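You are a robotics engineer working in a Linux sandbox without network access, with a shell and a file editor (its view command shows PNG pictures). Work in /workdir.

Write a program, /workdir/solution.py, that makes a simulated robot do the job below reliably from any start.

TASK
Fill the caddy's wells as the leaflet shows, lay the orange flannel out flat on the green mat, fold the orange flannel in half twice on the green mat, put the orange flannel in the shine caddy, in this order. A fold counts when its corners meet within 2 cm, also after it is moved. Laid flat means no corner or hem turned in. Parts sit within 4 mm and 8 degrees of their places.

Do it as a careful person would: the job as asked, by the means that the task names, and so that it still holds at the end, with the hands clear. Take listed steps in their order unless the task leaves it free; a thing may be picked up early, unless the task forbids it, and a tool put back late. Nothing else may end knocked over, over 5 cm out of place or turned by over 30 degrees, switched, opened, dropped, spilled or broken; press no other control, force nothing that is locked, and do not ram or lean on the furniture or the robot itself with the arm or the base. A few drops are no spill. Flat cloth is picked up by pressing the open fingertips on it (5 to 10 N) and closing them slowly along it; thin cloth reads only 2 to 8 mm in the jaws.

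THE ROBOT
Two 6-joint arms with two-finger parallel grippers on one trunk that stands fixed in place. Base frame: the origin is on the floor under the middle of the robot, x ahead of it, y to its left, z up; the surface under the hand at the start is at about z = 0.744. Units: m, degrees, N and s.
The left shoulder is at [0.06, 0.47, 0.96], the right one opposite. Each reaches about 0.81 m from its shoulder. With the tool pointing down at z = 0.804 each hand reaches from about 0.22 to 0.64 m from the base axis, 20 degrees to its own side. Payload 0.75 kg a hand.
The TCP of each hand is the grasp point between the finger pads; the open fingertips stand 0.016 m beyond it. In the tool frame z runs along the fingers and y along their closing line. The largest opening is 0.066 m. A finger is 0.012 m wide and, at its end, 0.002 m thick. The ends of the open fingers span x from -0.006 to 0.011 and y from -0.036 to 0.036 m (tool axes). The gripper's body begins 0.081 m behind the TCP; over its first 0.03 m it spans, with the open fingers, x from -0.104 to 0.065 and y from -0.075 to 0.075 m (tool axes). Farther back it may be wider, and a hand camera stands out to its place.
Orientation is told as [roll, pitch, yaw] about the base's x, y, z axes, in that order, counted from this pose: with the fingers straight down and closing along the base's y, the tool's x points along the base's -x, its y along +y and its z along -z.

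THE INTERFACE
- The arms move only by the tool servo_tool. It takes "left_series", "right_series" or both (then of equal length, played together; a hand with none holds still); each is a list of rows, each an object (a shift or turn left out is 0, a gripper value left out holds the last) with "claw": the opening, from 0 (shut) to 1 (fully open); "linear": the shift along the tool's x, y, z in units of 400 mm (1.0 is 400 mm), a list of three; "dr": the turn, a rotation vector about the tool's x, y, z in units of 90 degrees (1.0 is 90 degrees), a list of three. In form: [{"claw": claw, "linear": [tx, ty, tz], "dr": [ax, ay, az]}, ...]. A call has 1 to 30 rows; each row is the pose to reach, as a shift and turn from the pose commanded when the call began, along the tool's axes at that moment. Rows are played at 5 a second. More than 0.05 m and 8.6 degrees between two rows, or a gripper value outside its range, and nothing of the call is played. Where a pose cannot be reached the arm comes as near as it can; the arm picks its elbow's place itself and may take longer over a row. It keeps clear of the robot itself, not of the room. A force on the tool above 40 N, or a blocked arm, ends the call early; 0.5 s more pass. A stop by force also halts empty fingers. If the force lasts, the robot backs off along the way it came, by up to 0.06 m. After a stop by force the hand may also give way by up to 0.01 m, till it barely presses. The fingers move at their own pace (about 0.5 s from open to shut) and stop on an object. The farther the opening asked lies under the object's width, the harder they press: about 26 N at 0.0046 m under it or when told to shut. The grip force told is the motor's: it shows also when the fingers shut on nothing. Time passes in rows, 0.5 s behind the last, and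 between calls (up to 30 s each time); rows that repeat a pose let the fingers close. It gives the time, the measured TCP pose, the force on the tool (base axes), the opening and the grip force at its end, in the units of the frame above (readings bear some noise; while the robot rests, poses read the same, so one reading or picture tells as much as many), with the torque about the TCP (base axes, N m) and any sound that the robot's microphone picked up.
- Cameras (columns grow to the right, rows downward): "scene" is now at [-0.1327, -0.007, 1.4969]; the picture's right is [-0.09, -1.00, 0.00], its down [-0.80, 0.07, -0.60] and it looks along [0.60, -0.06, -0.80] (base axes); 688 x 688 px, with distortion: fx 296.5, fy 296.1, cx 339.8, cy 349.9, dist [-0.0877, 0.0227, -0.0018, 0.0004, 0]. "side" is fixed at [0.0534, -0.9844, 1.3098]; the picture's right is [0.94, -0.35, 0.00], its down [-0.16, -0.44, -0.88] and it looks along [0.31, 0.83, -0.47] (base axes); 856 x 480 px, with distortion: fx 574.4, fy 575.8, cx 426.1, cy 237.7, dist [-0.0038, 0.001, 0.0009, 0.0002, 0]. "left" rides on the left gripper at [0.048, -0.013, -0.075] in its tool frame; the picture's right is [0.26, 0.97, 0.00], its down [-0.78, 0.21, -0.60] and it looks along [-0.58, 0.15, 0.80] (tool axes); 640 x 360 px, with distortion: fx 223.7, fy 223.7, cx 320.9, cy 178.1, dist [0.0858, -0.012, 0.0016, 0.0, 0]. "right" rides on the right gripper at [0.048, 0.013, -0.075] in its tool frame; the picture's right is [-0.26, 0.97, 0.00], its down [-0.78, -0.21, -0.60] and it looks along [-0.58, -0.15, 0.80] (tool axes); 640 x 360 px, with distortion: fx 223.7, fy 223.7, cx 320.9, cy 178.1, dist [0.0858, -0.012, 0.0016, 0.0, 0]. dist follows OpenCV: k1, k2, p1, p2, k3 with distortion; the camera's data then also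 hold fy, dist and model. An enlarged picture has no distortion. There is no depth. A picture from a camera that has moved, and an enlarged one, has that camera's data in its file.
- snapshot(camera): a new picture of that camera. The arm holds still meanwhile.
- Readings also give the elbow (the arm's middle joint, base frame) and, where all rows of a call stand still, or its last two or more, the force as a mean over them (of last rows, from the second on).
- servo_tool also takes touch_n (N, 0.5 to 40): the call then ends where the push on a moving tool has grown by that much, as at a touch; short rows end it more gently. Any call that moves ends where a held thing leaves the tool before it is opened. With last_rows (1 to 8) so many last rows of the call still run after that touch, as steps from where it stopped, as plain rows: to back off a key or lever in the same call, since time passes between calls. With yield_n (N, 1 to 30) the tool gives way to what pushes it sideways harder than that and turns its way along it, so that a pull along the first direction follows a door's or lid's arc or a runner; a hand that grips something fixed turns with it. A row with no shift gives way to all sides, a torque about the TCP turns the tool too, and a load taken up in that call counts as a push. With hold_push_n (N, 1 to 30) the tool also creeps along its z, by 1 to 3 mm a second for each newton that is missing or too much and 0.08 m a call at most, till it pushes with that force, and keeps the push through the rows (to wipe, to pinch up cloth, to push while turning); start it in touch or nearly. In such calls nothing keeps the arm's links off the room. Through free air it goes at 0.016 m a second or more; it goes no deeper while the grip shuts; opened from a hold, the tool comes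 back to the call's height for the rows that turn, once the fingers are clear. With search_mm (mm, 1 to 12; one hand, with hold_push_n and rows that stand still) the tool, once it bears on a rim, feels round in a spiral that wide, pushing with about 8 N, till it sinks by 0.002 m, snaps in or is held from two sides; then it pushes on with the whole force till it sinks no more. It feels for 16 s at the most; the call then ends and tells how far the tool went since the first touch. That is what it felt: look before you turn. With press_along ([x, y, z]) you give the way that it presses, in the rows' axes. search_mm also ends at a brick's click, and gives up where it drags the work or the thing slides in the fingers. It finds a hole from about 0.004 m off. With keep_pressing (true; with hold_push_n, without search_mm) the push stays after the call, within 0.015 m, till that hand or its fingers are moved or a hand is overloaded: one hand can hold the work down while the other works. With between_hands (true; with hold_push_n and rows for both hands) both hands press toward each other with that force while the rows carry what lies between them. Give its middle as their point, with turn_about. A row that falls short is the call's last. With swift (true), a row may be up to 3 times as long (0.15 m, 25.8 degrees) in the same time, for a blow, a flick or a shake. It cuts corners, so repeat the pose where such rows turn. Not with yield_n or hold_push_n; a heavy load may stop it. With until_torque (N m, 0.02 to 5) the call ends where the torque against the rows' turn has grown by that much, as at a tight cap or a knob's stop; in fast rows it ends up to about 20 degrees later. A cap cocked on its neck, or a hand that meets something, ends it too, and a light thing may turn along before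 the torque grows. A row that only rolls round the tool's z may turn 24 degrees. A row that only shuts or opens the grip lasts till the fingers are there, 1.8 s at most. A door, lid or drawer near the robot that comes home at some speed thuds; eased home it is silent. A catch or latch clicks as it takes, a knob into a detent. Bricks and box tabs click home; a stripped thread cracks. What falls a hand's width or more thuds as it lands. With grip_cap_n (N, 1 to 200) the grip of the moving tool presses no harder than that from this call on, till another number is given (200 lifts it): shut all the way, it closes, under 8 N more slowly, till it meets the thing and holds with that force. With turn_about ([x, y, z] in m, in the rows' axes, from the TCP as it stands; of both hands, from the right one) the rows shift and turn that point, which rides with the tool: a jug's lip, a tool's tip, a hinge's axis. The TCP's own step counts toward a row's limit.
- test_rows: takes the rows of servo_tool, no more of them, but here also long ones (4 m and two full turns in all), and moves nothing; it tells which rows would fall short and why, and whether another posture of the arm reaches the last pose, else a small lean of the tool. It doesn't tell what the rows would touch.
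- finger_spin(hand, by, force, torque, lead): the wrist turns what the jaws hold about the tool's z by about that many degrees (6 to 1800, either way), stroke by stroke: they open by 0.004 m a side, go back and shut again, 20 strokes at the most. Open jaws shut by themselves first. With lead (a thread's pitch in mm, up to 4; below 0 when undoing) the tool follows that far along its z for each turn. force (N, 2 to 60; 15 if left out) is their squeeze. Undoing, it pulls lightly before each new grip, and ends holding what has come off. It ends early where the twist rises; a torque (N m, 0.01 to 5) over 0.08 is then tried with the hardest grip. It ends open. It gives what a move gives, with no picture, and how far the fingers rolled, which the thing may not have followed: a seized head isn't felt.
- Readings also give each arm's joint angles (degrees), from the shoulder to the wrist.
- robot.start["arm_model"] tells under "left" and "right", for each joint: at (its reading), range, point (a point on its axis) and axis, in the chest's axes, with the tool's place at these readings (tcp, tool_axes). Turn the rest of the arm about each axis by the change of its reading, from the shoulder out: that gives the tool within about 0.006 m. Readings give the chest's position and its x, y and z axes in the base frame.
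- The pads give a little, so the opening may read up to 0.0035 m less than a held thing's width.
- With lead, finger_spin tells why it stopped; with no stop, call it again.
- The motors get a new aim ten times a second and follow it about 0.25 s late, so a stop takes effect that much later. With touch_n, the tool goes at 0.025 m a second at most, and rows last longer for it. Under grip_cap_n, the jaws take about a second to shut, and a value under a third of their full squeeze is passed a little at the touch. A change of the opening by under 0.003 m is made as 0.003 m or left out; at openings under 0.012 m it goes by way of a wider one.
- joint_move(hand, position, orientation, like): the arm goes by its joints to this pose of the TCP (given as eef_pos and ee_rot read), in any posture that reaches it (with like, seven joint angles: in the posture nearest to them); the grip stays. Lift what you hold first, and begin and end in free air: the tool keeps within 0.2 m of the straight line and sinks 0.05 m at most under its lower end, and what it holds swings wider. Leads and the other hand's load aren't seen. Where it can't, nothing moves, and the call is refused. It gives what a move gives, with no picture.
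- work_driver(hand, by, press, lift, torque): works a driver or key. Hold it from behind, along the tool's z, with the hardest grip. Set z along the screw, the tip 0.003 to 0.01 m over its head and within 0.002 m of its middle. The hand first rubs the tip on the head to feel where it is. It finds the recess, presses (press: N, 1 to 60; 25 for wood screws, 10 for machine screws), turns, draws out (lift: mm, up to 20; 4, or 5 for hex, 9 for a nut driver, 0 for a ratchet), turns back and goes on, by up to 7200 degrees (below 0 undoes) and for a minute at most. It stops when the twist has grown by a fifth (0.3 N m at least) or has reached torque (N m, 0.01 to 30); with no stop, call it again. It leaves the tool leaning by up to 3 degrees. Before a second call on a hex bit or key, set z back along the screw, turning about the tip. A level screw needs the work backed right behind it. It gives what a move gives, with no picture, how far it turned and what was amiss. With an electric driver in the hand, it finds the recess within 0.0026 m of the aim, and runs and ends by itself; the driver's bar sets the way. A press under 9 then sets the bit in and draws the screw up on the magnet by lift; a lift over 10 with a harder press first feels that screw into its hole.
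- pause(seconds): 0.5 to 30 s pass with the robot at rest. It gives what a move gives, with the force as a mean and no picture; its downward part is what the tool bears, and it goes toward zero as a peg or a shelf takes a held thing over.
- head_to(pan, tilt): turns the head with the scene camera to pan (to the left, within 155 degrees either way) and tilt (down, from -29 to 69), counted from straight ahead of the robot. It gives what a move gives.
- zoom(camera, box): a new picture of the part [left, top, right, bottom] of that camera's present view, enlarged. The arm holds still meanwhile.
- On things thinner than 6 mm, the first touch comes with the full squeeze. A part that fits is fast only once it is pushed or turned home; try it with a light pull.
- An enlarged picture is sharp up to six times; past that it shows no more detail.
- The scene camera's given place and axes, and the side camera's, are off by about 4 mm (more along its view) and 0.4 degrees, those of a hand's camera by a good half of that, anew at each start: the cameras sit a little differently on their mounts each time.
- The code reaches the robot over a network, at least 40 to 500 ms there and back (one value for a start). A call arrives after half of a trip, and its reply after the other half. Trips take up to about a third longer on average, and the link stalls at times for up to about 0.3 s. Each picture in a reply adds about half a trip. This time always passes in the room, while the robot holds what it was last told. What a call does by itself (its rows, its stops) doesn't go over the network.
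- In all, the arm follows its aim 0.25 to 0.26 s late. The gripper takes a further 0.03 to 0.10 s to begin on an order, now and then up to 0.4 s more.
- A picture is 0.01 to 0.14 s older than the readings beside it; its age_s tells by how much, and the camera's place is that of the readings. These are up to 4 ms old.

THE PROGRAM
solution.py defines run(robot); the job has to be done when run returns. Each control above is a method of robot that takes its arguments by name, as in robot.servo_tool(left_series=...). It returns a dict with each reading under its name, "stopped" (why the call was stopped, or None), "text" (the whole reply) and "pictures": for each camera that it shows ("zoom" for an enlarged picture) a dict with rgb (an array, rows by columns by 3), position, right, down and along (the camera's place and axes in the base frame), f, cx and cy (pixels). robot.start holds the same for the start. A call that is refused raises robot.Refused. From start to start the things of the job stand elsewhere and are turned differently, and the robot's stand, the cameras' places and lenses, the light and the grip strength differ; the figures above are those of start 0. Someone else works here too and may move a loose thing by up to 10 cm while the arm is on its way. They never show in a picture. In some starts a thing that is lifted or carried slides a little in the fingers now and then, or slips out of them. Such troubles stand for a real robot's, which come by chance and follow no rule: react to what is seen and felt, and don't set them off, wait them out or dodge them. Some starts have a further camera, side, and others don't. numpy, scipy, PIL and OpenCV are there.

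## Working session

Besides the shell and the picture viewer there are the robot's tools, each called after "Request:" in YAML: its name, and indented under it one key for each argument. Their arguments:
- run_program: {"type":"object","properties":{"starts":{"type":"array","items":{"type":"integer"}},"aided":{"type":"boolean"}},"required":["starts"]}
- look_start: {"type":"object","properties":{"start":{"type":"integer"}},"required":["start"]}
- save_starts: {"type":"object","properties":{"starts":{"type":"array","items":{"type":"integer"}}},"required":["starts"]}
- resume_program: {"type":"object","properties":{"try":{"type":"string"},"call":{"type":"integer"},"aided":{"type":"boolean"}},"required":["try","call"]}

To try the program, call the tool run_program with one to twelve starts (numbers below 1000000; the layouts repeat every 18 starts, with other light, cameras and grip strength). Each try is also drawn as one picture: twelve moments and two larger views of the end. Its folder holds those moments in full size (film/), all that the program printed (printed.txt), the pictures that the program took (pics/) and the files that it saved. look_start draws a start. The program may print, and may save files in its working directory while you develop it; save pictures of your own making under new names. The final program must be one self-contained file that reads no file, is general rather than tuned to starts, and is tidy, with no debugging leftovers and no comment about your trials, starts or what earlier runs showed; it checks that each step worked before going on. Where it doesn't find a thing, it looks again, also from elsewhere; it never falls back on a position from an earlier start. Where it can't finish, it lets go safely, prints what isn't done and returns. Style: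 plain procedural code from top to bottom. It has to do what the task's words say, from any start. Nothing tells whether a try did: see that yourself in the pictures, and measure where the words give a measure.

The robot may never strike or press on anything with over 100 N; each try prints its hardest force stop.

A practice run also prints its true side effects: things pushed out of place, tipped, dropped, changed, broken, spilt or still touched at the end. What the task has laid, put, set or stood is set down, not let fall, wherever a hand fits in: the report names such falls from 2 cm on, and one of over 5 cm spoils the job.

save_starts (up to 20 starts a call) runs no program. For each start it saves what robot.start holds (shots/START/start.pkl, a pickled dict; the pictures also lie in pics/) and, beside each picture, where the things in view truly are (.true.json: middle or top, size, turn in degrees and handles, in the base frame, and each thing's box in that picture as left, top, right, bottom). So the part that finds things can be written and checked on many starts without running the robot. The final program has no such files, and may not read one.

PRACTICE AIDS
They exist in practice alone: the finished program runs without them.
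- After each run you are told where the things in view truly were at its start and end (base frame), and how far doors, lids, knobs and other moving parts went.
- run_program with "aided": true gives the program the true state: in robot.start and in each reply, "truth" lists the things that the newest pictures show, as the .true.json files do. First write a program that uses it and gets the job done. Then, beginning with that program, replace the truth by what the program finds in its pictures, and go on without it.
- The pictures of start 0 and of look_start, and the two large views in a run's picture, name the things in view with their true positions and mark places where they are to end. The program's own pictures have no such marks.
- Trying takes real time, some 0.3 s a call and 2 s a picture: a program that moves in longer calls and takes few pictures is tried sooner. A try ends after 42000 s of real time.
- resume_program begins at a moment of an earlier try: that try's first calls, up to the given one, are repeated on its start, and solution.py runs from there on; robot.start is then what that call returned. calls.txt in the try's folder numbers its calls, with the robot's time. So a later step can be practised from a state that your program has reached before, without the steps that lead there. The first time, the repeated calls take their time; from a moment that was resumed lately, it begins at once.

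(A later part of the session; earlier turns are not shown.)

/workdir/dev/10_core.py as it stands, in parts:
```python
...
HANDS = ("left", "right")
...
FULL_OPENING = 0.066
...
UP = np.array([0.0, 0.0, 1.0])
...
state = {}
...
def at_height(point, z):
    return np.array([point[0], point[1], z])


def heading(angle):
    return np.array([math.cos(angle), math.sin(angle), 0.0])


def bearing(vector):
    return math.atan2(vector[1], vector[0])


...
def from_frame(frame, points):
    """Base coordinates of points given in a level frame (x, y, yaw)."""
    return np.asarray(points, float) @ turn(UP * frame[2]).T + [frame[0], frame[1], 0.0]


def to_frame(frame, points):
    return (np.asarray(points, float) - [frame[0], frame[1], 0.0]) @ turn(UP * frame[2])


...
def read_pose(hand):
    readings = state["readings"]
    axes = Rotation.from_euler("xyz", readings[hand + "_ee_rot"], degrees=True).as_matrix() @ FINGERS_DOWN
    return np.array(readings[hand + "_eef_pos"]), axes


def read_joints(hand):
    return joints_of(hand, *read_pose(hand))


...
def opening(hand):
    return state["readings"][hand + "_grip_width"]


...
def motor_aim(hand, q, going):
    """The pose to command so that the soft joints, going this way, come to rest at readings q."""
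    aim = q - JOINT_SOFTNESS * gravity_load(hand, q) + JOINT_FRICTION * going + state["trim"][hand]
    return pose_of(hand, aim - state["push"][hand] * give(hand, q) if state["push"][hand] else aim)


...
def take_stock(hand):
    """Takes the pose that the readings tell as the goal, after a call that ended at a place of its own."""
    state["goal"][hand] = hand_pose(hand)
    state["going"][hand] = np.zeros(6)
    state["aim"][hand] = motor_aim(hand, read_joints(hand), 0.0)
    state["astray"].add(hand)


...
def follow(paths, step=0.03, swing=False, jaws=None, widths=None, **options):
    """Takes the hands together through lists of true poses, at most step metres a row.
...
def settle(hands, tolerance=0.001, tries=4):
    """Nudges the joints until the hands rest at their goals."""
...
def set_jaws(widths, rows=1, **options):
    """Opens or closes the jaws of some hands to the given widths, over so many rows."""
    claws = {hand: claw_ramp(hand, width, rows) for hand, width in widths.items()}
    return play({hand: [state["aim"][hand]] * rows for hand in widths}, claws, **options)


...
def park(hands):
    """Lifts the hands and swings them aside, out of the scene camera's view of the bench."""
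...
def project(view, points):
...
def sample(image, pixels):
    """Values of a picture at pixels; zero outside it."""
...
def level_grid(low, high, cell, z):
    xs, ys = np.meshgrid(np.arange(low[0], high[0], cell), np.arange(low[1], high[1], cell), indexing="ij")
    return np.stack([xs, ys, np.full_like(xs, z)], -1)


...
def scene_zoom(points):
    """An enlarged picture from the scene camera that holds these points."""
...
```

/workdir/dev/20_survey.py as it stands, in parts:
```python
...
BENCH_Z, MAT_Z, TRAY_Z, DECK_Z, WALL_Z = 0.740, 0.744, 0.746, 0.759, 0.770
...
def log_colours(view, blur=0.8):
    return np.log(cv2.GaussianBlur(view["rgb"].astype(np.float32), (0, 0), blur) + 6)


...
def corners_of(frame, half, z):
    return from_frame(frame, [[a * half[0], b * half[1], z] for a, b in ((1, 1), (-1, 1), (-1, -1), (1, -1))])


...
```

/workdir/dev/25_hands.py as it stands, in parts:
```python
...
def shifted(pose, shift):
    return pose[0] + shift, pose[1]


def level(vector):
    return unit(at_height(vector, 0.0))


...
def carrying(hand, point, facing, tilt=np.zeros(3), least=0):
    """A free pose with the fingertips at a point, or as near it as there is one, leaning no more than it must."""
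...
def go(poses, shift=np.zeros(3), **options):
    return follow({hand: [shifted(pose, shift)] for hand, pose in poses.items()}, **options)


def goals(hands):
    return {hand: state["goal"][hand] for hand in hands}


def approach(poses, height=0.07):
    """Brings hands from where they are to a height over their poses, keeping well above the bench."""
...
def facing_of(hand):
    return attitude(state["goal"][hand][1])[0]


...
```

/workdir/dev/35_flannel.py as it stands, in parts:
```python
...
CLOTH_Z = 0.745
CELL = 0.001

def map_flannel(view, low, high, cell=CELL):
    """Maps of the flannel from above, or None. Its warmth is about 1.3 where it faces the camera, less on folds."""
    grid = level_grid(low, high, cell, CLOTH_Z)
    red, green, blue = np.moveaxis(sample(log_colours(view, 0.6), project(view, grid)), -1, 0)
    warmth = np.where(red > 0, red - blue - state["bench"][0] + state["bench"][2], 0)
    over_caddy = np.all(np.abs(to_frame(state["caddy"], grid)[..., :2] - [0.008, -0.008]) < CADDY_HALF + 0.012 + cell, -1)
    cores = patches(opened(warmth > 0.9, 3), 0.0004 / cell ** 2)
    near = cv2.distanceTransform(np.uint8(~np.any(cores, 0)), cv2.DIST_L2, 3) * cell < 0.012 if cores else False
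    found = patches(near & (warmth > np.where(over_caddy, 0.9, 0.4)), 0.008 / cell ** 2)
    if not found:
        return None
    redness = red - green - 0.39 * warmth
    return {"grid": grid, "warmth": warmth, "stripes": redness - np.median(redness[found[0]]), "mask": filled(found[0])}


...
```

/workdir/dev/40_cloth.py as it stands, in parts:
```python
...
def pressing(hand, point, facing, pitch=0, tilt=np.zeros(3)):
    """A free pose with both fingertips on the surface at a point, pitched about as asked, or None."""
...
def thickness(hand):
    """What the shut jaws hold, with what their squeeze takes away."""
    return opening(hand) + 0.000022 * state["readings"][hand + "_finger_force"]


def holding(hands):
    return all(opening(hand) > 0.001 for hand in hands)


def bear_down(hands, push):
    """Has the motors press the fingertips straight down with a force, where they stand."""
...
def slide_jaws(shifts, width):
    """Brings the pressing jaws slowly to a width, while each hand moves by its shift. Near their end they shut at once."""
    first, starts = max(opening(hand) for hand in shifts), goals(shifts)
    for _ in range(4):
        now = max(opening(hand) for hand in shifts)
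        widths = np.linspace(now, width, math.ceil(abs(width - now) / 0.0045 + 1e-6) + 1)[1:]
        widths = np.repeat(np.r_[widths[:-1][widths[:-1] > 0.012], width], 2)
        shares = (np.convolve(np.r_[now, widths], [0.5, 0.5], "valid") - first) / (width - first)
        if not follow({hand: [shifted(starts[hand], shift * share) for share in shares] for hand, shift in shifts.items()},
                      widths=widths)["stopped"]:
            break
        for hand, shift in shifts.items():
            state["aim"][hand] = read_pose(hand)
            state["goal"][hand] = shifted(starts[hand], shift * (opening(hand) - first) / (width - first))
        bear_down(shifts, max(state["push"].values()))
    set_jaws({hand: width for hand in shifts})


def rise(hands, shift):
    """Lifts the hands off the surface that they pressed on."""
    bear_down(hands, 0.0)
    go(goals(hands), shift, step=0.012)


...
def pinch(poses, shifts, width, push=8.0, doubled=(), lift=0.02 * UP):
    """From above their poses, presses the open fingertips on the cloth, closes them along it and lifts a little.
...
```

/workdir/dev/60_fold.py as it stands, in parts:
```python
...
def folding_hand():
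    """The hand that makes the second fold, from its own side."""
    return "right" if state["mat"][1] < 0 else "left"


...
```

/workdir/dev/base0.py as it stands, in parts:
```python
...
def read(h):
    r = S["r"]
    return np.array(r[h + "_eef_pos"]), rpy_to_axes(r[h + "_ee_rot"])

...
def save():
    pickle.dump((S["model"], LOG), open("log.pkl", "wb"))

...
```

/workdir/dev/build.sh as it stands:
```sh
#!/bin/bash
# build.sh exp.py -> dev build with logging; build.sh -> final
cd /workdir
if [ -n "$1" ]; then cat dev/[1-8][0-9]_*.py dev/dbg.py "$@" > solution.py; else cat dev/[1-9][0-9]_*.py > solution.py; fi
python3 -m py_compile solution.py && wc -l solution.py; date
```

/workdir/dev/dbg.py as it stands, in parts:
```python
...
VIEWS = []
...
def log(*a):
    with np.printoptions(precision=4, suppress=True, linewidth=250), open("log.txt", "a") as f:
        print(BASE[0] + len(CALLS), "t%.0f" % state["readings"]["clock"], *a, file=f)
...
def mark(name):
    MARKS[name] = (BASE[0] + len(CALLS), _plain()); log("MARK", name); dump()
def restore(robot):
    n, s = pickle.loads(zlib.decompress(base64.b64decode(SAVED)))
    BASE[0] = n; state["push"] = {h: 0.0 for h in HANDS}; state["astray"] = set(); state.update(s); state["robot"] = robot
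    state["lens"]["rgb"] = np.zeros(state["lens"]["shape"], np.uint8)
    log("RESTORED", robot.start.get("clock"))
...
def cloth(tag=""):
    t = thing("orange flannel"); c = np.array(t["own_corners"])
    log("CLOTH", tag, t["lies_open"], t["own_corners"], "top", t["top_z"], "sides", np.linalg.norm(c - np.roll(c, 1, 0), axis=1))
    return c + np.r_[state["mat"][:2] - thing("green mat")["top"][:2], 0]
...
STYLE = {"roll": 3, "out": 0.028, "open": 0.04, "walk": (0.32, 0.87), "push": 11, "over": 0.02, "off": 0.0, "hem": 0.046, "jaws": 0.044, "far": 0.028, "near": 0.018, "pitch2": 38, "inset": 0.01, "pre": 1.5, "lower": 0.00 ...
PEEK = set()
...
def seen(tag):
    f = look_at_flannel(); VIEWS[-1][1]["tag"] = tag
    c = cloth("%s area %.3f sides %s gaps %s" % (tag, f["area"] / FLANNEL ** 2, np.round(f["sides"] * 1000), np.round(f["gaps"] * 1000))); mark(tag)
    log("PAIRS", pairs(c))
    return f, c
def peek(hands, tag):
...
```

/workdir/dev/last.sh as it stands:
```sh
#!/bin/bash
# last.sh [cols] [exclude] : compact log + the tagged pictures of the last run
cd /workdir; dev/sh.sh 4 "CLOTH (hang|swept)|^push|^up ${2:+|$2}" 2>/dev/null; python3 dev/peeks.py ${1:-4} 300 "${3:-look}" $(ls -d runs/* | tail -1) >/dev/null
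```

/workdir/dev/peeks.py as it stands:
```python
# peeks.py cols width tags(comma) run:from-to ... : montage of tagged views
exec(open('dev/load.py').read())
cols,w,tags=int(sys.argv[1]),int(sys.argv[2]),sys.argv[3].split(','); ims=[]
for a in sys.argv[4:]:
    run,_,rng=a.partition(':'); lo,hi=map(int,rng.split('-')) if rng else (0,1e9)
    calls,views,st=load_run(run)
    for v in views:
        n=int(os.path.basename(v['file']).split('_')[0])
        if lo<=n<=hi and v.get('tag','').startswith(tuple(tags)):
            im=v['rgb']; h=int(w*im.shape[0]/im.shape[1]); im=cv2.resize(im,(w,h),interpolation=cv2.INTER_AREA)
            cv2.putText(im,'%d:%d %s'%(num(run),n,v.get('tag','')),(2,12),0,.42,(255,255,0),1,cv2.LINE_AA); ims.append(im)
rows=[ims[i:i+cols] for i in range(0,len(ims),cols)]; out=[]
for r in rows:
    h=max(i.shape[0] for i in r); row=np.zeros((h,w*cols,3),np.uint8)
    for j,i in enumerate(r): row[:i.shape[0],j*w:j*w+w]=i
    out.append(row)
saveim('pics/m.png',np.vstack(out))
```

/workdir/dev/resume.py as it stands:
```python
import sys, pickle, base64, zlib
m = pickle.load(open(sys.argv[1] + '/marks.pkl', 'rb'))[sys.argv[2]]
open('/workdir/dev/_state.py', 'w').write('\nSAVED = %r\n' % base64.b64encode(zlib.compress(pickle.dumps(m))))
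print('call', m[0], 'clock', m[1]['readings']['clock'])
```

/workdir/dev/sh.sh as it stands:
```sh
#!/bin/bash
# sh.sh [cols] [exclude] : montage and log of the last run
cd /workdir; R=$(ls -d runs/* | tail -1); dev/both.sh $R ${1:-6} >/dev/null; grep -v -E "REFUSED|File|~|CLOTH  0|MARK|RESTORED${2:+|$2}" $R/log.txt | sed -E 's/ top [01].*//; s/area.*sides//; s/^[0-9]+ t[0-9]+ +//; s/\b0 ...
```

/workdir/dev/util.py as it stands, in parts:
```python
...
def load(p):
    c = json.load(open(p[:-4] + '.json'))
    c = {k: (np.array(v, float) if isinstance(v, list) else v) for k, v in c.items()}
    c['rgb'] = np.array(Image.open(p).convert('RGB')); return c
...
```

View /workdir/pics/m.png

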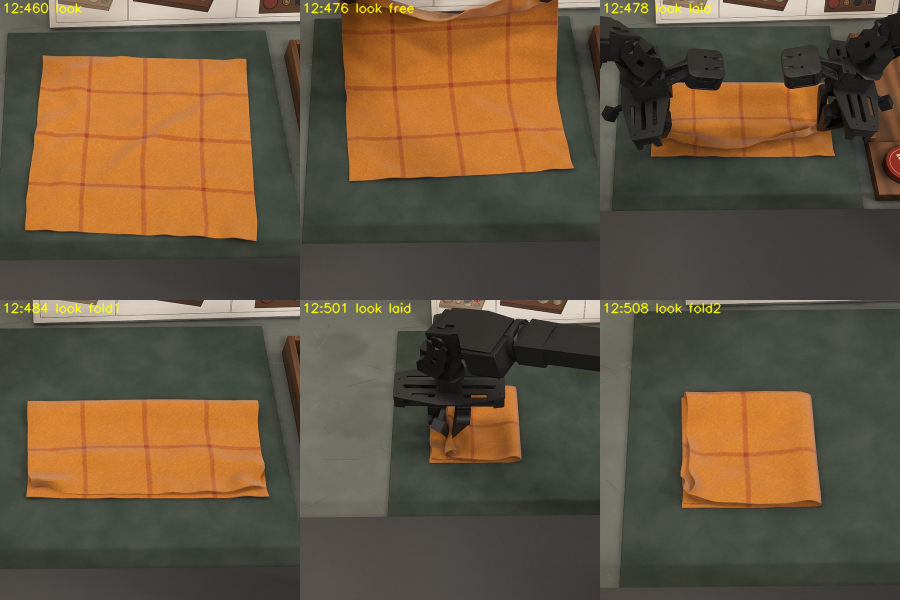

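```bash
cd /workdir
ls runs/067_start12/pics | tail -4; ls runs/067_start12/film | tail -4; python3 - <<'E'
from PIL import Image
import glob
fs=sorted(glob.glob('/workdir/runs/067_start12/pics/*zoom*.png'))
a=Image.open(fs[-1]); print(a.size)
ff=sorted(glob.glob('/workdir/runs/067_start12/film/*'))
print(ff[-4:])
w,h=a.size
a.crop((int(w*.2),int(h*.22),int(w*.8),int(h*.78))).resize((640,600),Image.LANCZOS).save('/workdir/pics/m.png')
E
```

```text
507_scene.json
507_scene.png
508_zoom.json
508_zoom.png
08_790s.png
09_790s.png
10_790s.png
11_790s.png
(688, 688)
['/workdir/runs/067_start12/film/08_790s.png', '/workdir/runs/067_start12/film/09_790s.png', '/workdir/runs/067_start12/film/10_790s.png', '/workdir/runs/067_start12/film/11_790s.png']
```

View /workdir/pics/m.png

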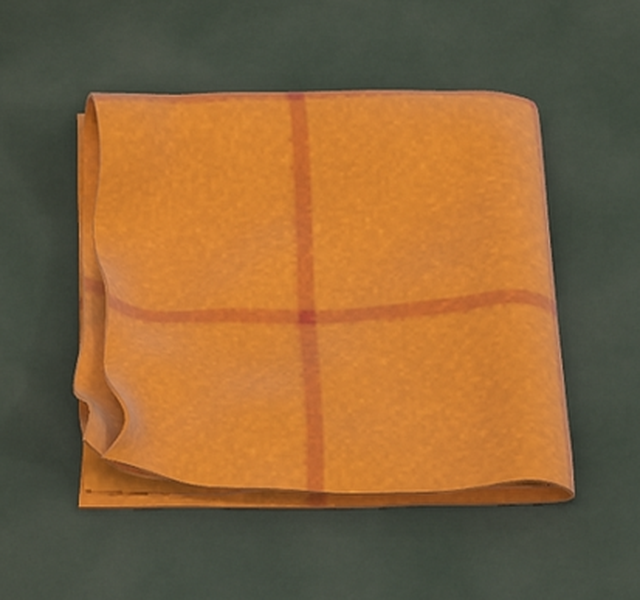

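```bash
cd /workdir && cat > dev/70_stow.py <<'E'


# ---------------------------------------------------------------- putting the flannel in the caddy

TRAY_MIDDLE = np.array([0.04, 0.0, 0.0])  # in the caddy's frame
STRADDLE = 0.026  # how far inside its open corner the folded flannel is gripped


def open_corner(flannel):
    """Where the four corners of the folded flannel meet, and the way from there to its middle."""
    corner = flannel["box"][1 if folding_hand() == "right" else 2]
    return corner, level(flannel["box"].mean(0) - corner)


def pat(hand, point, facing, jaws, push):
    pose = pressing(hand, point, facing)
    approach({hand: pose})
    go({hand: pose}, 0.03 * UP, step=0.02, jaws=jaws)
    go({hand: pose}, 0.003 * UP, step=0.006)
    bear_down([hand], push)
    cloth("pat")
    rise([hand], 0.05 * UP)


def stow(flannel):
    """The right hand takes all four corners between its fingers and trails the flannel into the tray by them."""
    corner, inward = open_corner(flannel)
    backward = math.pi * (folding_hand() == "right")
    pose = pressing("right", corner + STRADDLE * inward, bearing(inward) + backward)
    if pose is None:
        return False
    approach({"right": pose})
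    if not pinch({"right": pose}, {"right": np.zeros(3)}, FULL_OPENING, 5.0, ["right"]):
        return False
    cloth("up"); log("THICK", thickness("right"))
    way = heading(-math.pi / 4)
    facing = state["caddy"][2] + 0.75 * math.pi + backward

    def over_tray(reach, height):
        return carrying("right", from_frame(state["caddy"], TRAY_MIDDLE + reach * way + (TRAY_Z + height) * UP), facing)

    above = carrying("right", at_height(corner + 0.11 * inward, MAT_Z + 0.15), facing_of("right"))
    follow({"right": [above, shifted(above, 0.09 * UP)]}, step=0.02)
    follow({"right": [over_tray(-0.1, 0.24)]}, step=0.025)
    peek(["right"], "hang")
    follow({"right": [over_tray(*stage) for stage in ((-0.1, 0.19), (-0.05, 0.15), (0.01, 0.1), (0.05, 0.05), (0.07, 0.02), (0.073, 0.01))]}, step=0.015)
    peek(["right"], "laid")
    held = holding(["right"])
    set_jaws({"right": 0.045}, 5)
    go(goals(["right"]), 0.12 * UP, step=0.015)
    return held
E
cat > dev/e23.py <<'E'

@guarded
def run(robot):
    restore(robot)
    f, c = seen("look")
    corner, inward = open_corner(f)
    pat("right", corner + 0.03 * inward, 0.0, 0.0, 8.0); park(["right"])
    f, c = seen("look pat")
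    PEEK.update(["hang", "laid"])
    assert stow(f); park(HANDS)
    f, c = seen("look stowed")
    log(to_frame(state["caddy"], f["box"]).ravel())
E
python3 dev/resume.py runs/067_start12 "look fold2" && cp dev/_state.py dev/_quart12.py && dev/build.sh dev/_quart12.py dev/e23.py
```

```text
call 452 clock 789.6
2159 solution.py
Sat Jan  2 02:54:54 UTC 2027
```

Request:
resume_program:
  try: "067_start12"
  call: 452
  aided: true

```text
start 12: the program ran to its end; ended at 867 s after 33 calls; force stops 0; side effects: none; picture: runs/068_start12/film.png
truly, at the start (base frame, m): wax tin middle [0.24, 0.217, 0.753], turned 143.0 degrees; dauber middle [0.265, 0.424, 0.779], turned 169.0 degrees; cream jar middle [0.317, 0.267, 0.764], turned -90.0 degrees; edge dye bottle middle [0.333, 0.174, 0.777], turned -100.0 degrees; orange flannel middle [0.496, 0.279, 0.756], its own corners [[0.525, 0.268, 0.741], [0.498, 0.177, 0.741], [0.547, 0.194, 0.744], [0.43, 0.31, 0.741]], 29% lying open; green mat top [0.395, -0.085, 0.744], turned -90.0 degrees; caddy top [0.425, -0.41, 0.746], turned -90.0 degrees; steel shank middle [0.33, 0.523, 0.76], turned 0.0 degrees; heel dowel middle [0.423, 0.525, 0.769], turned 0.0 degrees; heel dowel middle [0.468, 0.525, 0.769], turned 0.0 degrees; cork filler middle [0.397, 0.586, 0.76], turned 0.0 degrees; rubber top piece middle [0.294, 0.585, 0.762], turned 0.0 degrees
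truly, at the end (base frame, m): wax tin middle [0.28, -0.327, 0.759], turned 19.0 degrees; dauber middle [0.28, -0.39, 0.785], turned 131.0 degrees; cream jar middle [0.279, -0.447, 0.77], turned 111.0 degrees; edge dye bottle middle [0.279, -0.505, 0.783], turned 118.0 degrees; orange flannel middle [0.42, -0.406, 0.761], its own corners [[0.49, -0.479, 0.751], [0.469, -0.351, 0.749], [0.495, -0.467, 0.77], [0.485, -0.481, 0.752]], 24% lying open; green mat top [0.395, -0.085, 0.744], turned -90.0 degrees; caddy top [0.424, -0.41, 0.746], turned -90.0 degrees; rubber top piece middle [0.294, 0.585, 0.762], turned 0.0 degrees; dark heel lift middle [0.294, 0.673, 0.761], turned 0.0 degrees; dark heel lift middle [0.394, 0.673, 0.761], turned 0.0 degrees; cork filler middle [0.397, 0.586, 0.76], turned 0.0 degrees; steel shank middle [0.33, 0.523, 0.76], turned 0.0 degrees; parts board middle [0.395, 0.665, 0.756], turned -90.0 degrees; heel dowel middle [0.423, 0.525, 0.769], turned 0.0 degrees; leather sole middle [0.395, 0.773, 0.768], turned 0.0 degrees; heel dowel middle [0.468, 0.525, 0.769], turned 0.0 degrees
```

```bash
cd /workdir && dev/last.sh 3
```

```text
CLOTH look [139. 147. 137. 145.] gaps [4. 1. 1. 5.] .27 [[.313, .035, .747], [.308, .037, .745], [.314, .03, .763], [.317, .035, .767]]
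PAIRS [ 6. 7. 17. 20. 20. 24.]
CLOTH pat .27 [[.312, .035, .746], [.308, .037, .745], [.312, .03, .753], [.315, .037, .756]]
CLOTH look pat [139. 146. 138. 145.] gaps [4. 1. 1. 5.] .27 [[.312, .036, .747], [.309, .037, .746], [.313, .03, .759], [.316, .036, .762]]
PAIRS [ 3. 7. 13. 15. 16. 17.]
push right [.3263 .0247 .7493] miss [.3 1.6 1.9] lean 0 Fz 7.6 w .0658 .1
shut right [.3249 .0233 .7489] miss [-1. .2 1.5] lean 0 Fz 9.3 w .0049 8.7
up right [.3255 .0237 .7685] miss [-.4 .6 1. ] lean 0 Fz -5.8 w .0044 7.3
CLOTH up .23 [[.312, .029, .785], [.315, .05, .749], [.317, .026, .797], [.315, .033, .782]]
THICK .004560600000000001
laid right [ .4776 -.4566 .7558] miss [ 1.5 .7 -.1] lean 0 Fz 3.0 w .0043 6.8
CLOTH laid .22 [[.491, -.474, .774], [.469, -.351, .75], [.489, -.471, .787], [.487, -.475, .769]]
CLOTH look stowed [ 48. 91. 116. 79.] gaps [ 0. 1. 15. 5.] .24 [[.49, -.479, .751], [.469, -.351, .749], [.495, -.467, .77], [.485, -.481, .752]]
PAIRS [ 5. 23. 25. 121. 130. 131.]
[ .0676 .064 .745 -.0171 .031 .745 .0544 -.0604 .745 .0755 .0162 .745 ]
```

View /workdir/pics/m.png

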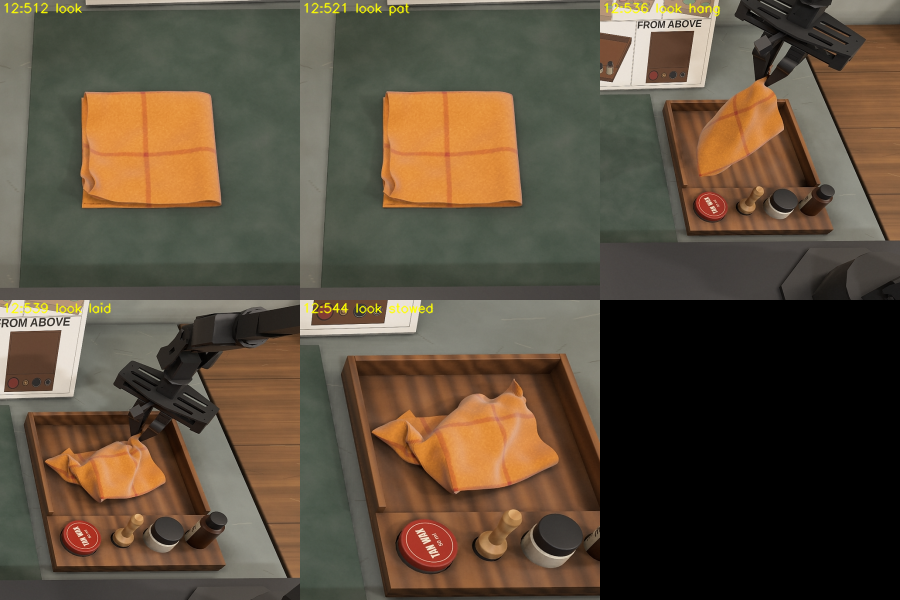

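```bash
cd /workdir
python3 - <<'E'
p='/workdir/dev/70_stow.py'; s=open(p).read()
s=s.replace('''FULL_OPENING, 5.0, ["right"]):
        return False
    cloth("up"); log("THICK", thickness("right"))
''','''FULL_OPENING, STYLE["push"], ["right"]):
        return False
    go(goals(["right"]), 0.022 * (UP + inward), step=0.012)
    log("THICK", thickness("right"), flannel_near(corner + 0.01 * inward)); cloth("up"); mark("up")
''')
s=s.replace('''def pat(''','''def flannel_near(point):
    """The share of the mat round a point that is covered by the flannel, as the scene camera sees it."""
    view = scene_zoom(corners_of(np.r_[point[:2], 0.0], (0.06, 0.06), CLOTH_Z))
    VIEWS[-1][1]["tag"] = "look near"
    return np.mean(warmth_at(view, level_grid(point - 0.012, point + 0.012, CELL, CLOTH_Z)) > 0.6)


def pat(''')
open(p,'w').write(s)
p='/workdir/dev/35_flannel.py'; s=open(p).read()
s=s.replace('''def map_flannel(view, low, high, cell=CELL):
    """Maps of the flannel from above, or None. Its warmth is about 1.3 where it faces the camera, less on folds."""
    grid = level_grid(low, high, cell, CLOTH_Z)
    red, green, blue = np.moveaxis(sample(log_colours(view, 0.6), project(view, grid)), -1, 0)
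    warmth = np.where(red > 0, red - blue - state["bench"][0] + state["bench"][2], 0)
''','''def tints_at(view, points):
    """The warmth and redness seen at points. The flannel's warmth is about 1.3 where it faces the camera, less on folds."""
    red, green, blue = np.moveaxis(sample(log_colours(view, 0.6), project(view, points)), -1, 0)
    warmth = np.where(red > 0, red - blue - state["bench"][0] + state["bench"][2], 0)
    return warmth, red - green - 0.39 * warmth


def map_flannel(view, low, high, cell=CELL):
    """Maps of the flannel from above, or None."""
    grid = level_grid(low, high, cell, CLOTH_Z)
    warmth, redness = tints_at(view, grid)
''')
s=s.replace('''    redness = red - green - 0.39 * warmth
    return {"grid"''','''    return {"grid"''')
open(p,'w').write(s)
p='/workdir/dev/70_stow.py'; s=open(p).read()
s=s.replace("np.mean(warmth_at(view, level_grid(point - 0.012, point + 0.012, CELL, CLOTH_Z)) > 0.6)","np.mean(tints_at(view, level_grid(point - 0.012, point + 0.012, CELL, CLOTH_Z))[0] > 0.6)")
open(p,'w').write(s)
E
cat > dev/e23.py <<'E'

@guarded
def run(robot):
    restore(robot)
    f, c = seen("look")
    PEEK.update(["hang", "laid"]); STYLE.update(push=11)
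    assert stow(f); park(HANDS)
    f, c = seen("look stowed")
    log(to_frame(state["caddy"], f["box"]).ravel())
E
python3 dev/resume.py runs/068_start12 "look pat" && cp dev/_state.py dev/_quart12.py && dev/build.sh dev/_quart12.py dev/e23.py
```

```text
call 463 clock 810.0
2169 solution.py
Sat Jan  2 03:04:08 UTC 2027
```

Request:
resume_program:
  try: "068_start12"
  call: 463
  aided: true

```text
start 12: the program ran to its end; ended at 870 s after 29 calls; force stops 0; side effects: none; picture: runs/069_start12/film.png
truly, at the start (base frame, m): wax tin middle [0.24, 0.217, 0.753], turned 143.0 degrees; dauber middle [0.265, 0.424, 0.779], turned 169.0 degrees; cream jar middle [0.317, 0.267, 0.764], turned -90.0 degrees; edge dye bottle middle [0.333, 0.174, 0.777], turned -100.0 degrees; orange flannel middle [0.496, 0.279, 0.756], its own corners [[0.525, 0.268, 0.741], [0.498, 0.177, 0.741], [0.547, 0.194, 0.744], [0.43, 0.31, 0.741]], 29% lying open; green mat top [0.395, -0.085, 0.744], turned -90.0 degrees; caddy top [0.425, -0.41, 0.746], turned -90.0 degrees; steel shank middle [0.33, 0.523, 0.76], turned 0.0 degrees; heel dowel middle [0.423, 0.525, 0.769], turned 0.0 degrees; heel dowel middle [0.468, 0.525, 0.769], turned 0.0 degrees; cork filler middle [0.397, 0.586, 0.76], turned 0.0 degrees; rubber top piece middle [0.294, 0.585, 0.762], turned 0.0 degrees
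truly, at the end (base frame, m): wax tin middle [0.28, -0.327, 0.759], turned 19.0 degrees; dauber middle [0.28, -0.39, 0.785], turned 131.0 degrees; cream jar middle [0.279, -0.447, 0.77], turned 111.0 degrees; edge dye bottle middle [0.279, -0.505, 0.783], turned 118.0 degrees; orange flannel middle [0.423, -0.424, 0.756], its own corners [[0.487, -0.484, 0.761], [0.486, -0.477, 0.747], [0.493, -0.481, 0.772], [0.482, -0.485, 0.762]], 23% lying open; green mat top [0.395, -0.085, 0.744], turned -90.0 degrees; caddy top [0.424, -0.41, 0.746], turned -90.0 degrees; rubber top piece middle [0.294, 0.585, 0.762], turned 0.0 degrees; dark heel lift middle [0.294, 0.673, 0.761], turned 0.0 degrees; dark heel lift middle [0.394, 0.673, 0.761], turned 0.0 degrees; cork filler middle [0.397, 0.586, 0.76], turned 0.0 degrees; steel shank middle [0.33, 0.523, 0.76], turned 0.0 degrees; parts board middle [0.395, 0.665, 0.756], turned -90.0 degrees; heel dowel middle [0.423, 0.525, 0.769], turned 0.0 degrees; leather sole middle [0.395, 0.773, 0.768], turned 0.0 degrees; heel dowel middle [0.468, 0.525, 0.769], turned 0.0 degrees
```

```bash
cd /workdir && dev/last.sh 3
```

```text
CLOTH look [139. 146. 138. 145.] gaps [4. 2. 1. 5.] .27 [[.312, .036, .747], [.309, .037, .746], [.313, .03, .759], [.316, .036, .762]]
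PAIRS [ 3. 7. 13. 15. 16. 17.]
push right [.3248 .0226 .7482] miss [-1. -.6 .7] lean 0 Fz 12.6 w .066 .1
STOPPED servo_tool stopped in row 23 (right hand): the held thing left the tool; the commanded pose is now the measured one
shut right [.3237 .0231 .7482] miss [-2.1 -.1 .7] lean 0 Fz 4.9 w .0043 33.6
up right [.3263 .0296 .7815] miss [ .4 6. 14. ] lean 0 Fz -5.4 w .0043 32.9
THICK .0050282 .0
CLOTH up .17 [[.331, .017, .822], [.329, .019, .793], [.329, .015, .834], [.335, .019, .814]]
laid right [ .4797 -.4508 .7599] miss [3.4 6.2 3.9] lean 0 Fz 2.9 w .0037 33.0
CLOTH laid .2 [[.49, -.467, .78], [.491, -.47, .76], [.492, -.47, .794], [.486, -.467, .774]]
CLOTH look stowed [ 80. 92. 103. 100.] gaps [5. 3. 3. 9.] .23 [[.487, -.484, .761], [.486, -.477, .747], [.493, -.481, .772], [.482, -.485, .762]]
PAIRS [ 5. 13. 15. 16. 17. 26.]
[ .0908 .0333 .745 -.0013 .0252 .745 -.0064 -.0777 .745 .0881 -.0463 .745 ]
```

View /workdir/pics/m.png

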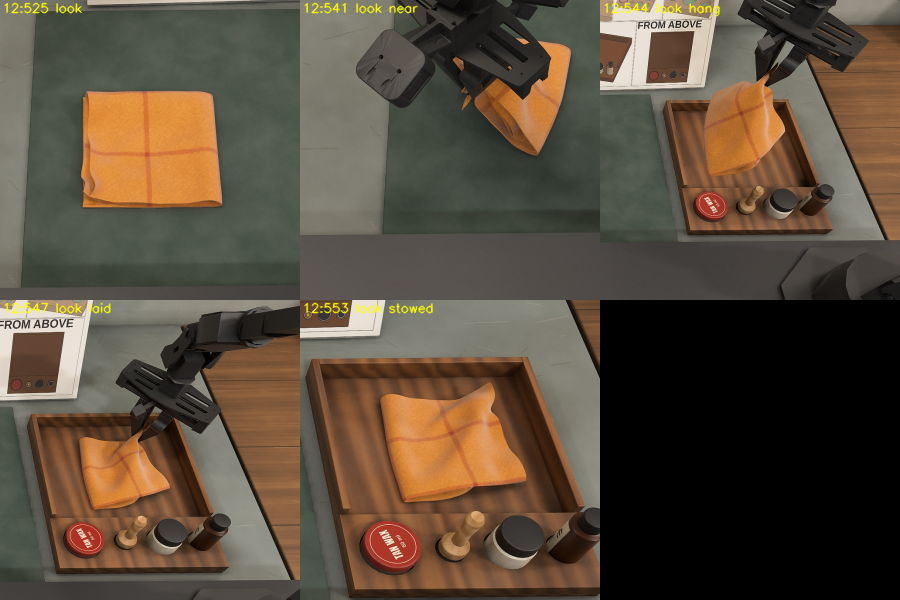

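```bash
cd /workdir && python3 - <<'E'
import pickle,re,glob
C,V,S=pickle.load(open('/workdir/runs/069_start12/log.pkl','rb'))
for i in range(3,18):
    name,a,r=C[i]
    if 'right_eef_pos' not in r or 'right_series' not in a: print(i,name); continue
    s=a['right_series']
    print(i,len(s),r['clock'],r['right_eef_pos'],r['right_ee_rot'],r['right_wrist_force'],[round(x*400,1) for x in s[-1]['linear']],[round(x*90,1) for x in s[-1]['dr']], r['right_grip_width'], [round(x.get('claw',-1)*66) for x in s][-6:], r['stopped'] or '')
E
cat dev/t41.py | head -30
```

```text
3 3 819.8 [0.3201, 0.0223, 0.7874] [0.4, -1.7, 140.4] [0.9, 1.6, 3.2] [3.0, 5.3, 51.8] [-0.9, 0.2, 0.2] 0.066 [22, 44, 66] 
4 3 821.2 [0.3204, 0.0222, 0.7663] [0.5, -1.6, 140.4] [-1.2, 0.0, 3.5] [0.8, -0.2, 21.0] [0.0, 0.0, 0.1] 0.066 [-66, -66, -66] 
5 1 822.2 [0.3272, 0.0225, 0.7686] [-0.1, -1.6, 139.8] [-6.8, -12.4, 2.5] [4.3, -8.3, -6.5] [1.4, 0.1, 1.1] 0.066 [-66] 
6 1 823.2 [0.327, 0.0208, 0.7666] [0.1, -1.4, 139.4] [6.4, 12.3, -2.7] [-3.0, 2.1, -7.9] [0.3, 0.0, -0.2] 0.066 [-66] 
7 1 824.1 [0.3236, 0.0203, 0.7656] [0.5, -1.7, 139.8] [7.8, 13.9, -5.0] [-3.4, 2.6, -2.1] [-0.4, -0.3, -1.0] 0.066 [-66] 
8 1 825.1 [0.3239, 0.0212, 0.7645] [0.3, -1.7, 139.9] [-0.7, 0.2, 5.2] [1.4, 4.0, 19.4] [-1.2, 0.2, 0.1] 0.066 [-66] 
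9 4 826.7 [0.3237, 0.0211, 0.7641] [0.2, -1.5, 140.1] [-0.1, 0.3, 12.6] [3.8, 4.4, 11.3] [-1.3, 0.5, 0.4] 0.066 [-66, -66, -66, -66] 
10 26 834.7 [0.3226, 0.021, 0.7643] [0.3, -1.2, 140.2] [4.2, 7.9, 2.3] [0.0, 0.0, 0.0] [-0.0, 0.0, 0.0] 0.0116 [18, 18, 13, 13, 0, 0] stopped in row 23 (right hand): the held thing left the tool; the commanded pose is now the measured one
11 4 836.3 [0.3225, 0.0215, 0.7642] [0.2, -1.3, 140.2] [-3.2, -6.4, 4.9] [0.9, 1.5, 6.7] [-0.5, -0.1, 0.2] 0.0116 [-66, -66, -66, -66] 
12 2 838.1 [0.3226, 0.0216, 0.7642] [0.1, -1.3, 140.2] [-2.7, -3.0, 3.8] [0.0, 0.0, 0.0] [-0.0, 0.0, 0.0] 0.0043 [0, 0] 
13 1 839.0 [0.3226, 0.0216, 0.7641] [0.1, -1.3, 140.2] [-1.9, -3.2, 4.9] [0.0, 0.0, 0.0] [0.0, 0.0, 0.0] 0.0043 [0] 
14 4 840.6 [0.3233, 0.0238, 0.7672] [-0.1, -1.6, 140.1] [-0.8, 0.7, -5.2] [-3.0, -9.8, -22.8] [2.6, -0.6, -0.0] 0.0043 [-66, -66, -66, -66] 
15 2 841.8 [0.325, 0.0275, 0.7975] [-1.5, -2.0, 140.1] [0.4, 0.3, -5.4] [-2.0, -5.0, -31.2] [1.2, -0.3, -0.1] 0.0043 [-66, -66] 
16 3 843.1 [0.3401, 0.009, 0.8164] [-1.0, -1.9, 140.0] [6.9, 12.6, -4.1] [24.7, 8.0, -15.9] [-1.3, 0.3, -0.2] 0.0043 [-66, -66, -66] 
17 zoom
import pickle,sys,glob,numpy as np
for r in sys.argv[1:]:
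    C,V,S=pickle.load(open(glob.glob(f'runs/{r}*/log.pkl')[0],'rb'))
    for i,(n,a,rep) in enumerate(C):
        if rep.get('stopped'):
            print(r,i,rep['stopped'][:260])
            for h in ('left','right'):
                s=a.get(h+'_series')
                if s: print('  ',h,len(s),'maxlin mm',400*np.abs([x['linear'] for x in s]).max(),'claws',np.round([66*x.get('claw',-1) for x in s],0), rep[h+'_grip_width'], rep[h+'_wrist_force'])
            if r==sys.argv[-1]: print(rep['text'][:700])
```

```bash
cd /workdir
python3 - <<'E'
p='/workdir/dev/10_core.py'; s=open(p).read()
s=s.replace('''    state["going"][hand] = np.zeros(6)
    state["aim"][hand] = motor_aim(hand, read_joints(hand), 0.0)
''','''    state["going"][hand], state["push"][hand] = np.zeros(6), 0.0
    state["aim"][hand] = motor_aim(hand, read_joints(hand), 0.0)
''')
open(p,'w').write(s)
p='/workdir/dev/40_cloth.py'; s=open(p).read()
s=s.replace('''    first, starts = max(opening(hand) for hand in shifts), goals(shifts)
''','''    first, starts, push = max(opening(hand) for hand in shifts), goals(shifts), max(state["push"].values())
''')
s=s.replace('''            state["aim"][hand] = read_pose(hand)
''','')
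s=s.replace('bear_down(shifts, max(state["push"].values()))','bear_down(shifts, push)')
open(p,'w').write(s)
E
cat > dev/e35.py <<'E'

def pat2(hand, point, facing, jaws, push, spread):
    pose = pressing(hand, point, facing)
    approach({hand: pose}, 0.1)
    go({hand: pose}, 0.04 * UP, step=0.02, jaws=jaws); settle([hand], 0.001, 2)
    go({hand: pose}, 0.003 * UP, step=0.006)
    bear_down([hand], push)
    peek([hand], "push"); cloth("pat")
    if spread: slide_jaws({hand: np.zeros(3)}, spread); cloth("spread")
    rise([hand], 0.05 * UP)
    park([hand])

@guarded
def run(robot):
    restore(robot)
    pat2("right", np.array([0.476, -0.47, 0.0]), math.radians(-45), 0.0, 10.0, 0)
    f, c = seen("look a")
    pat2("right", np.array([0.468, -0.462, 0.0]), math.radians(-45), 0.008, 6.0, 0.035)
    f, c = seen("look b")
E
python3 dev/resume.py runs/069_start12 "look stowed" && dev/build.sh dev/_state.py dev/e35.py
```

```text
call 492 clock 869.2
2178 solution.py
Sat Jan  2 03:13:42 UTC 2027
```

Request:
resume_program:
  try: "069_start12"
  call: 492
  aided: true

```text
start 12: the program ran to its end; ended at 908 s after 22 calls; force stops 0; side effects: none; picture: runs/070_start12/film.png
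truly, at the start (base frame, m): wax tin middle [0.24, 0.217, 0.753], turned 143.0 degrees; dauber middle [0.265, 0.424, 0.779], turned 169.0 degrees; cream jar middle [0.317, 0.267, 0.764], turned -90.0 degrees; edge dye bottle middle [0.333, 0.174, 0.777], turned -100.0 degrees; orange flannel middle [0.496, 0.279, 0.756], its own corners [[0.525, 0.268, 0.741], [0.498, 0.177, 0.741], [0.547, 0.194, 0.744], [0.43, 0.31, 0.741]], 29% lying open; green mat top [0.395, -0.085, 0.744], turned -90.0 degrees; caddy top [0.425, -0.41, 0.746], turned -90.0 degrees; steel shank middle [0.33, 0.523, 0.76], turned 0.0 degrees; heel dowel middle [0.423, 0.525, 0.769], turned 0.0 degrees; heel dowel middle [0.468, 0.525, 0.769], turned 0.0 degrees; cork filler middle [0.397, 0.586, 0.76], turned 0.0 degrees; rubber top piece middle [0.294, 0.585, 0.762], turned 0.0 degrees
truly, at the end (base frame, m): wax tin middle [0.281, -0.327, 0.759], turned 19.0 degrees; dauber middle [0.28, -0.39, 0.785], turned 131.0 degrees; cream jar middle [0.279, -0.447, 0.77], turned 111.0 degrees; edge dye bottle middle [0.279, -0.505, 0.783], turned 118.0 degrees; orange flannel middle [0.427, -0.419, 0.754], its own corners [[0.495, -0.479, 0.748], [0.49, -0.478, 0.747], [0.501, -0.473, 0.758], [0.494, -0.479, 0.75]], 25% lying open; green mat top [0.395, -0.085, 0.744], turned -90.0 degrees; caddy top [0.424, -0.41, 0.746], turned -90.0 degrees; rubber top piece middle [0.294, 0.585, 0.762], turned 0.0 degrees; dark heel lift middle [0.294, 0.673, 0.761], turned 0.0 degrees; dark heel lift middle [0.394, 0.673, 0.761], turned 0.0 degrees; cork filler middle [0.397, 0.586, 0.76], turned 0.0 degrees; steel shank middle [0.33, 0.523, 0.76], turned 0.0 degrees; parts board middle [0.395, 0.665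, 0.756], turned -90.0 degrees; heel dowel middle [0.423, 0.525, 0.769], turned 0.0 degrees; leather sole middle [0.395, 0.773, 0.768], turned 0.0 degrees; heel dowel middle [0.468, 0.525, 0.769], turned 0.0 degrees
```

```bash
cd /workdir && dev/last.sh 3
```

```text
push right [ .4737 -.4695 .7508] miss [-2.2 .5 -1.7] lean 0 Fz 10.2 w .0 26.0
CLOTH pat .24 [[.485, -.482, .747], [.485, -.477, .746], [.491, -.48, .749], [.483, -.484, .748]]
CLOTH look a [ 86. 146. 115. 100.] gaps [ 3. 20. 0. 2.] .24 [[.489, -.481, .748], [.485, -.479, .747], [.494, -.478, .757], [.487, -.482, .749]]
PAIRS [ 2. 4. 5. 11. 11. 13.]
push right [ .4667 -.4624 .7512] miss [-1.2 -.4 -1.3] lean 0 Fz 9.9 w .008 .0
CLOTH pat .24 [[.49, -.482, .748], [.485, -.481, .747], [.494, -.478, .751], [.488, -.483, .749]]
CLOTH spread .25 [[.494, -.479, .748], [.489, -.477, .747], [.499, -.474, .751], [.493, -.48, .75]]
CLOTH look b [ 99. 76. 76. 112.] gaps [ 1. 1. 2. 10.] .25 [[.495, -.479, .748], [.49, -.478, .747], [.501, -.473, .758], [.494, -.479, .75]]
PAIRS [ 2. 5. 5. 12. 13. 16.]
```

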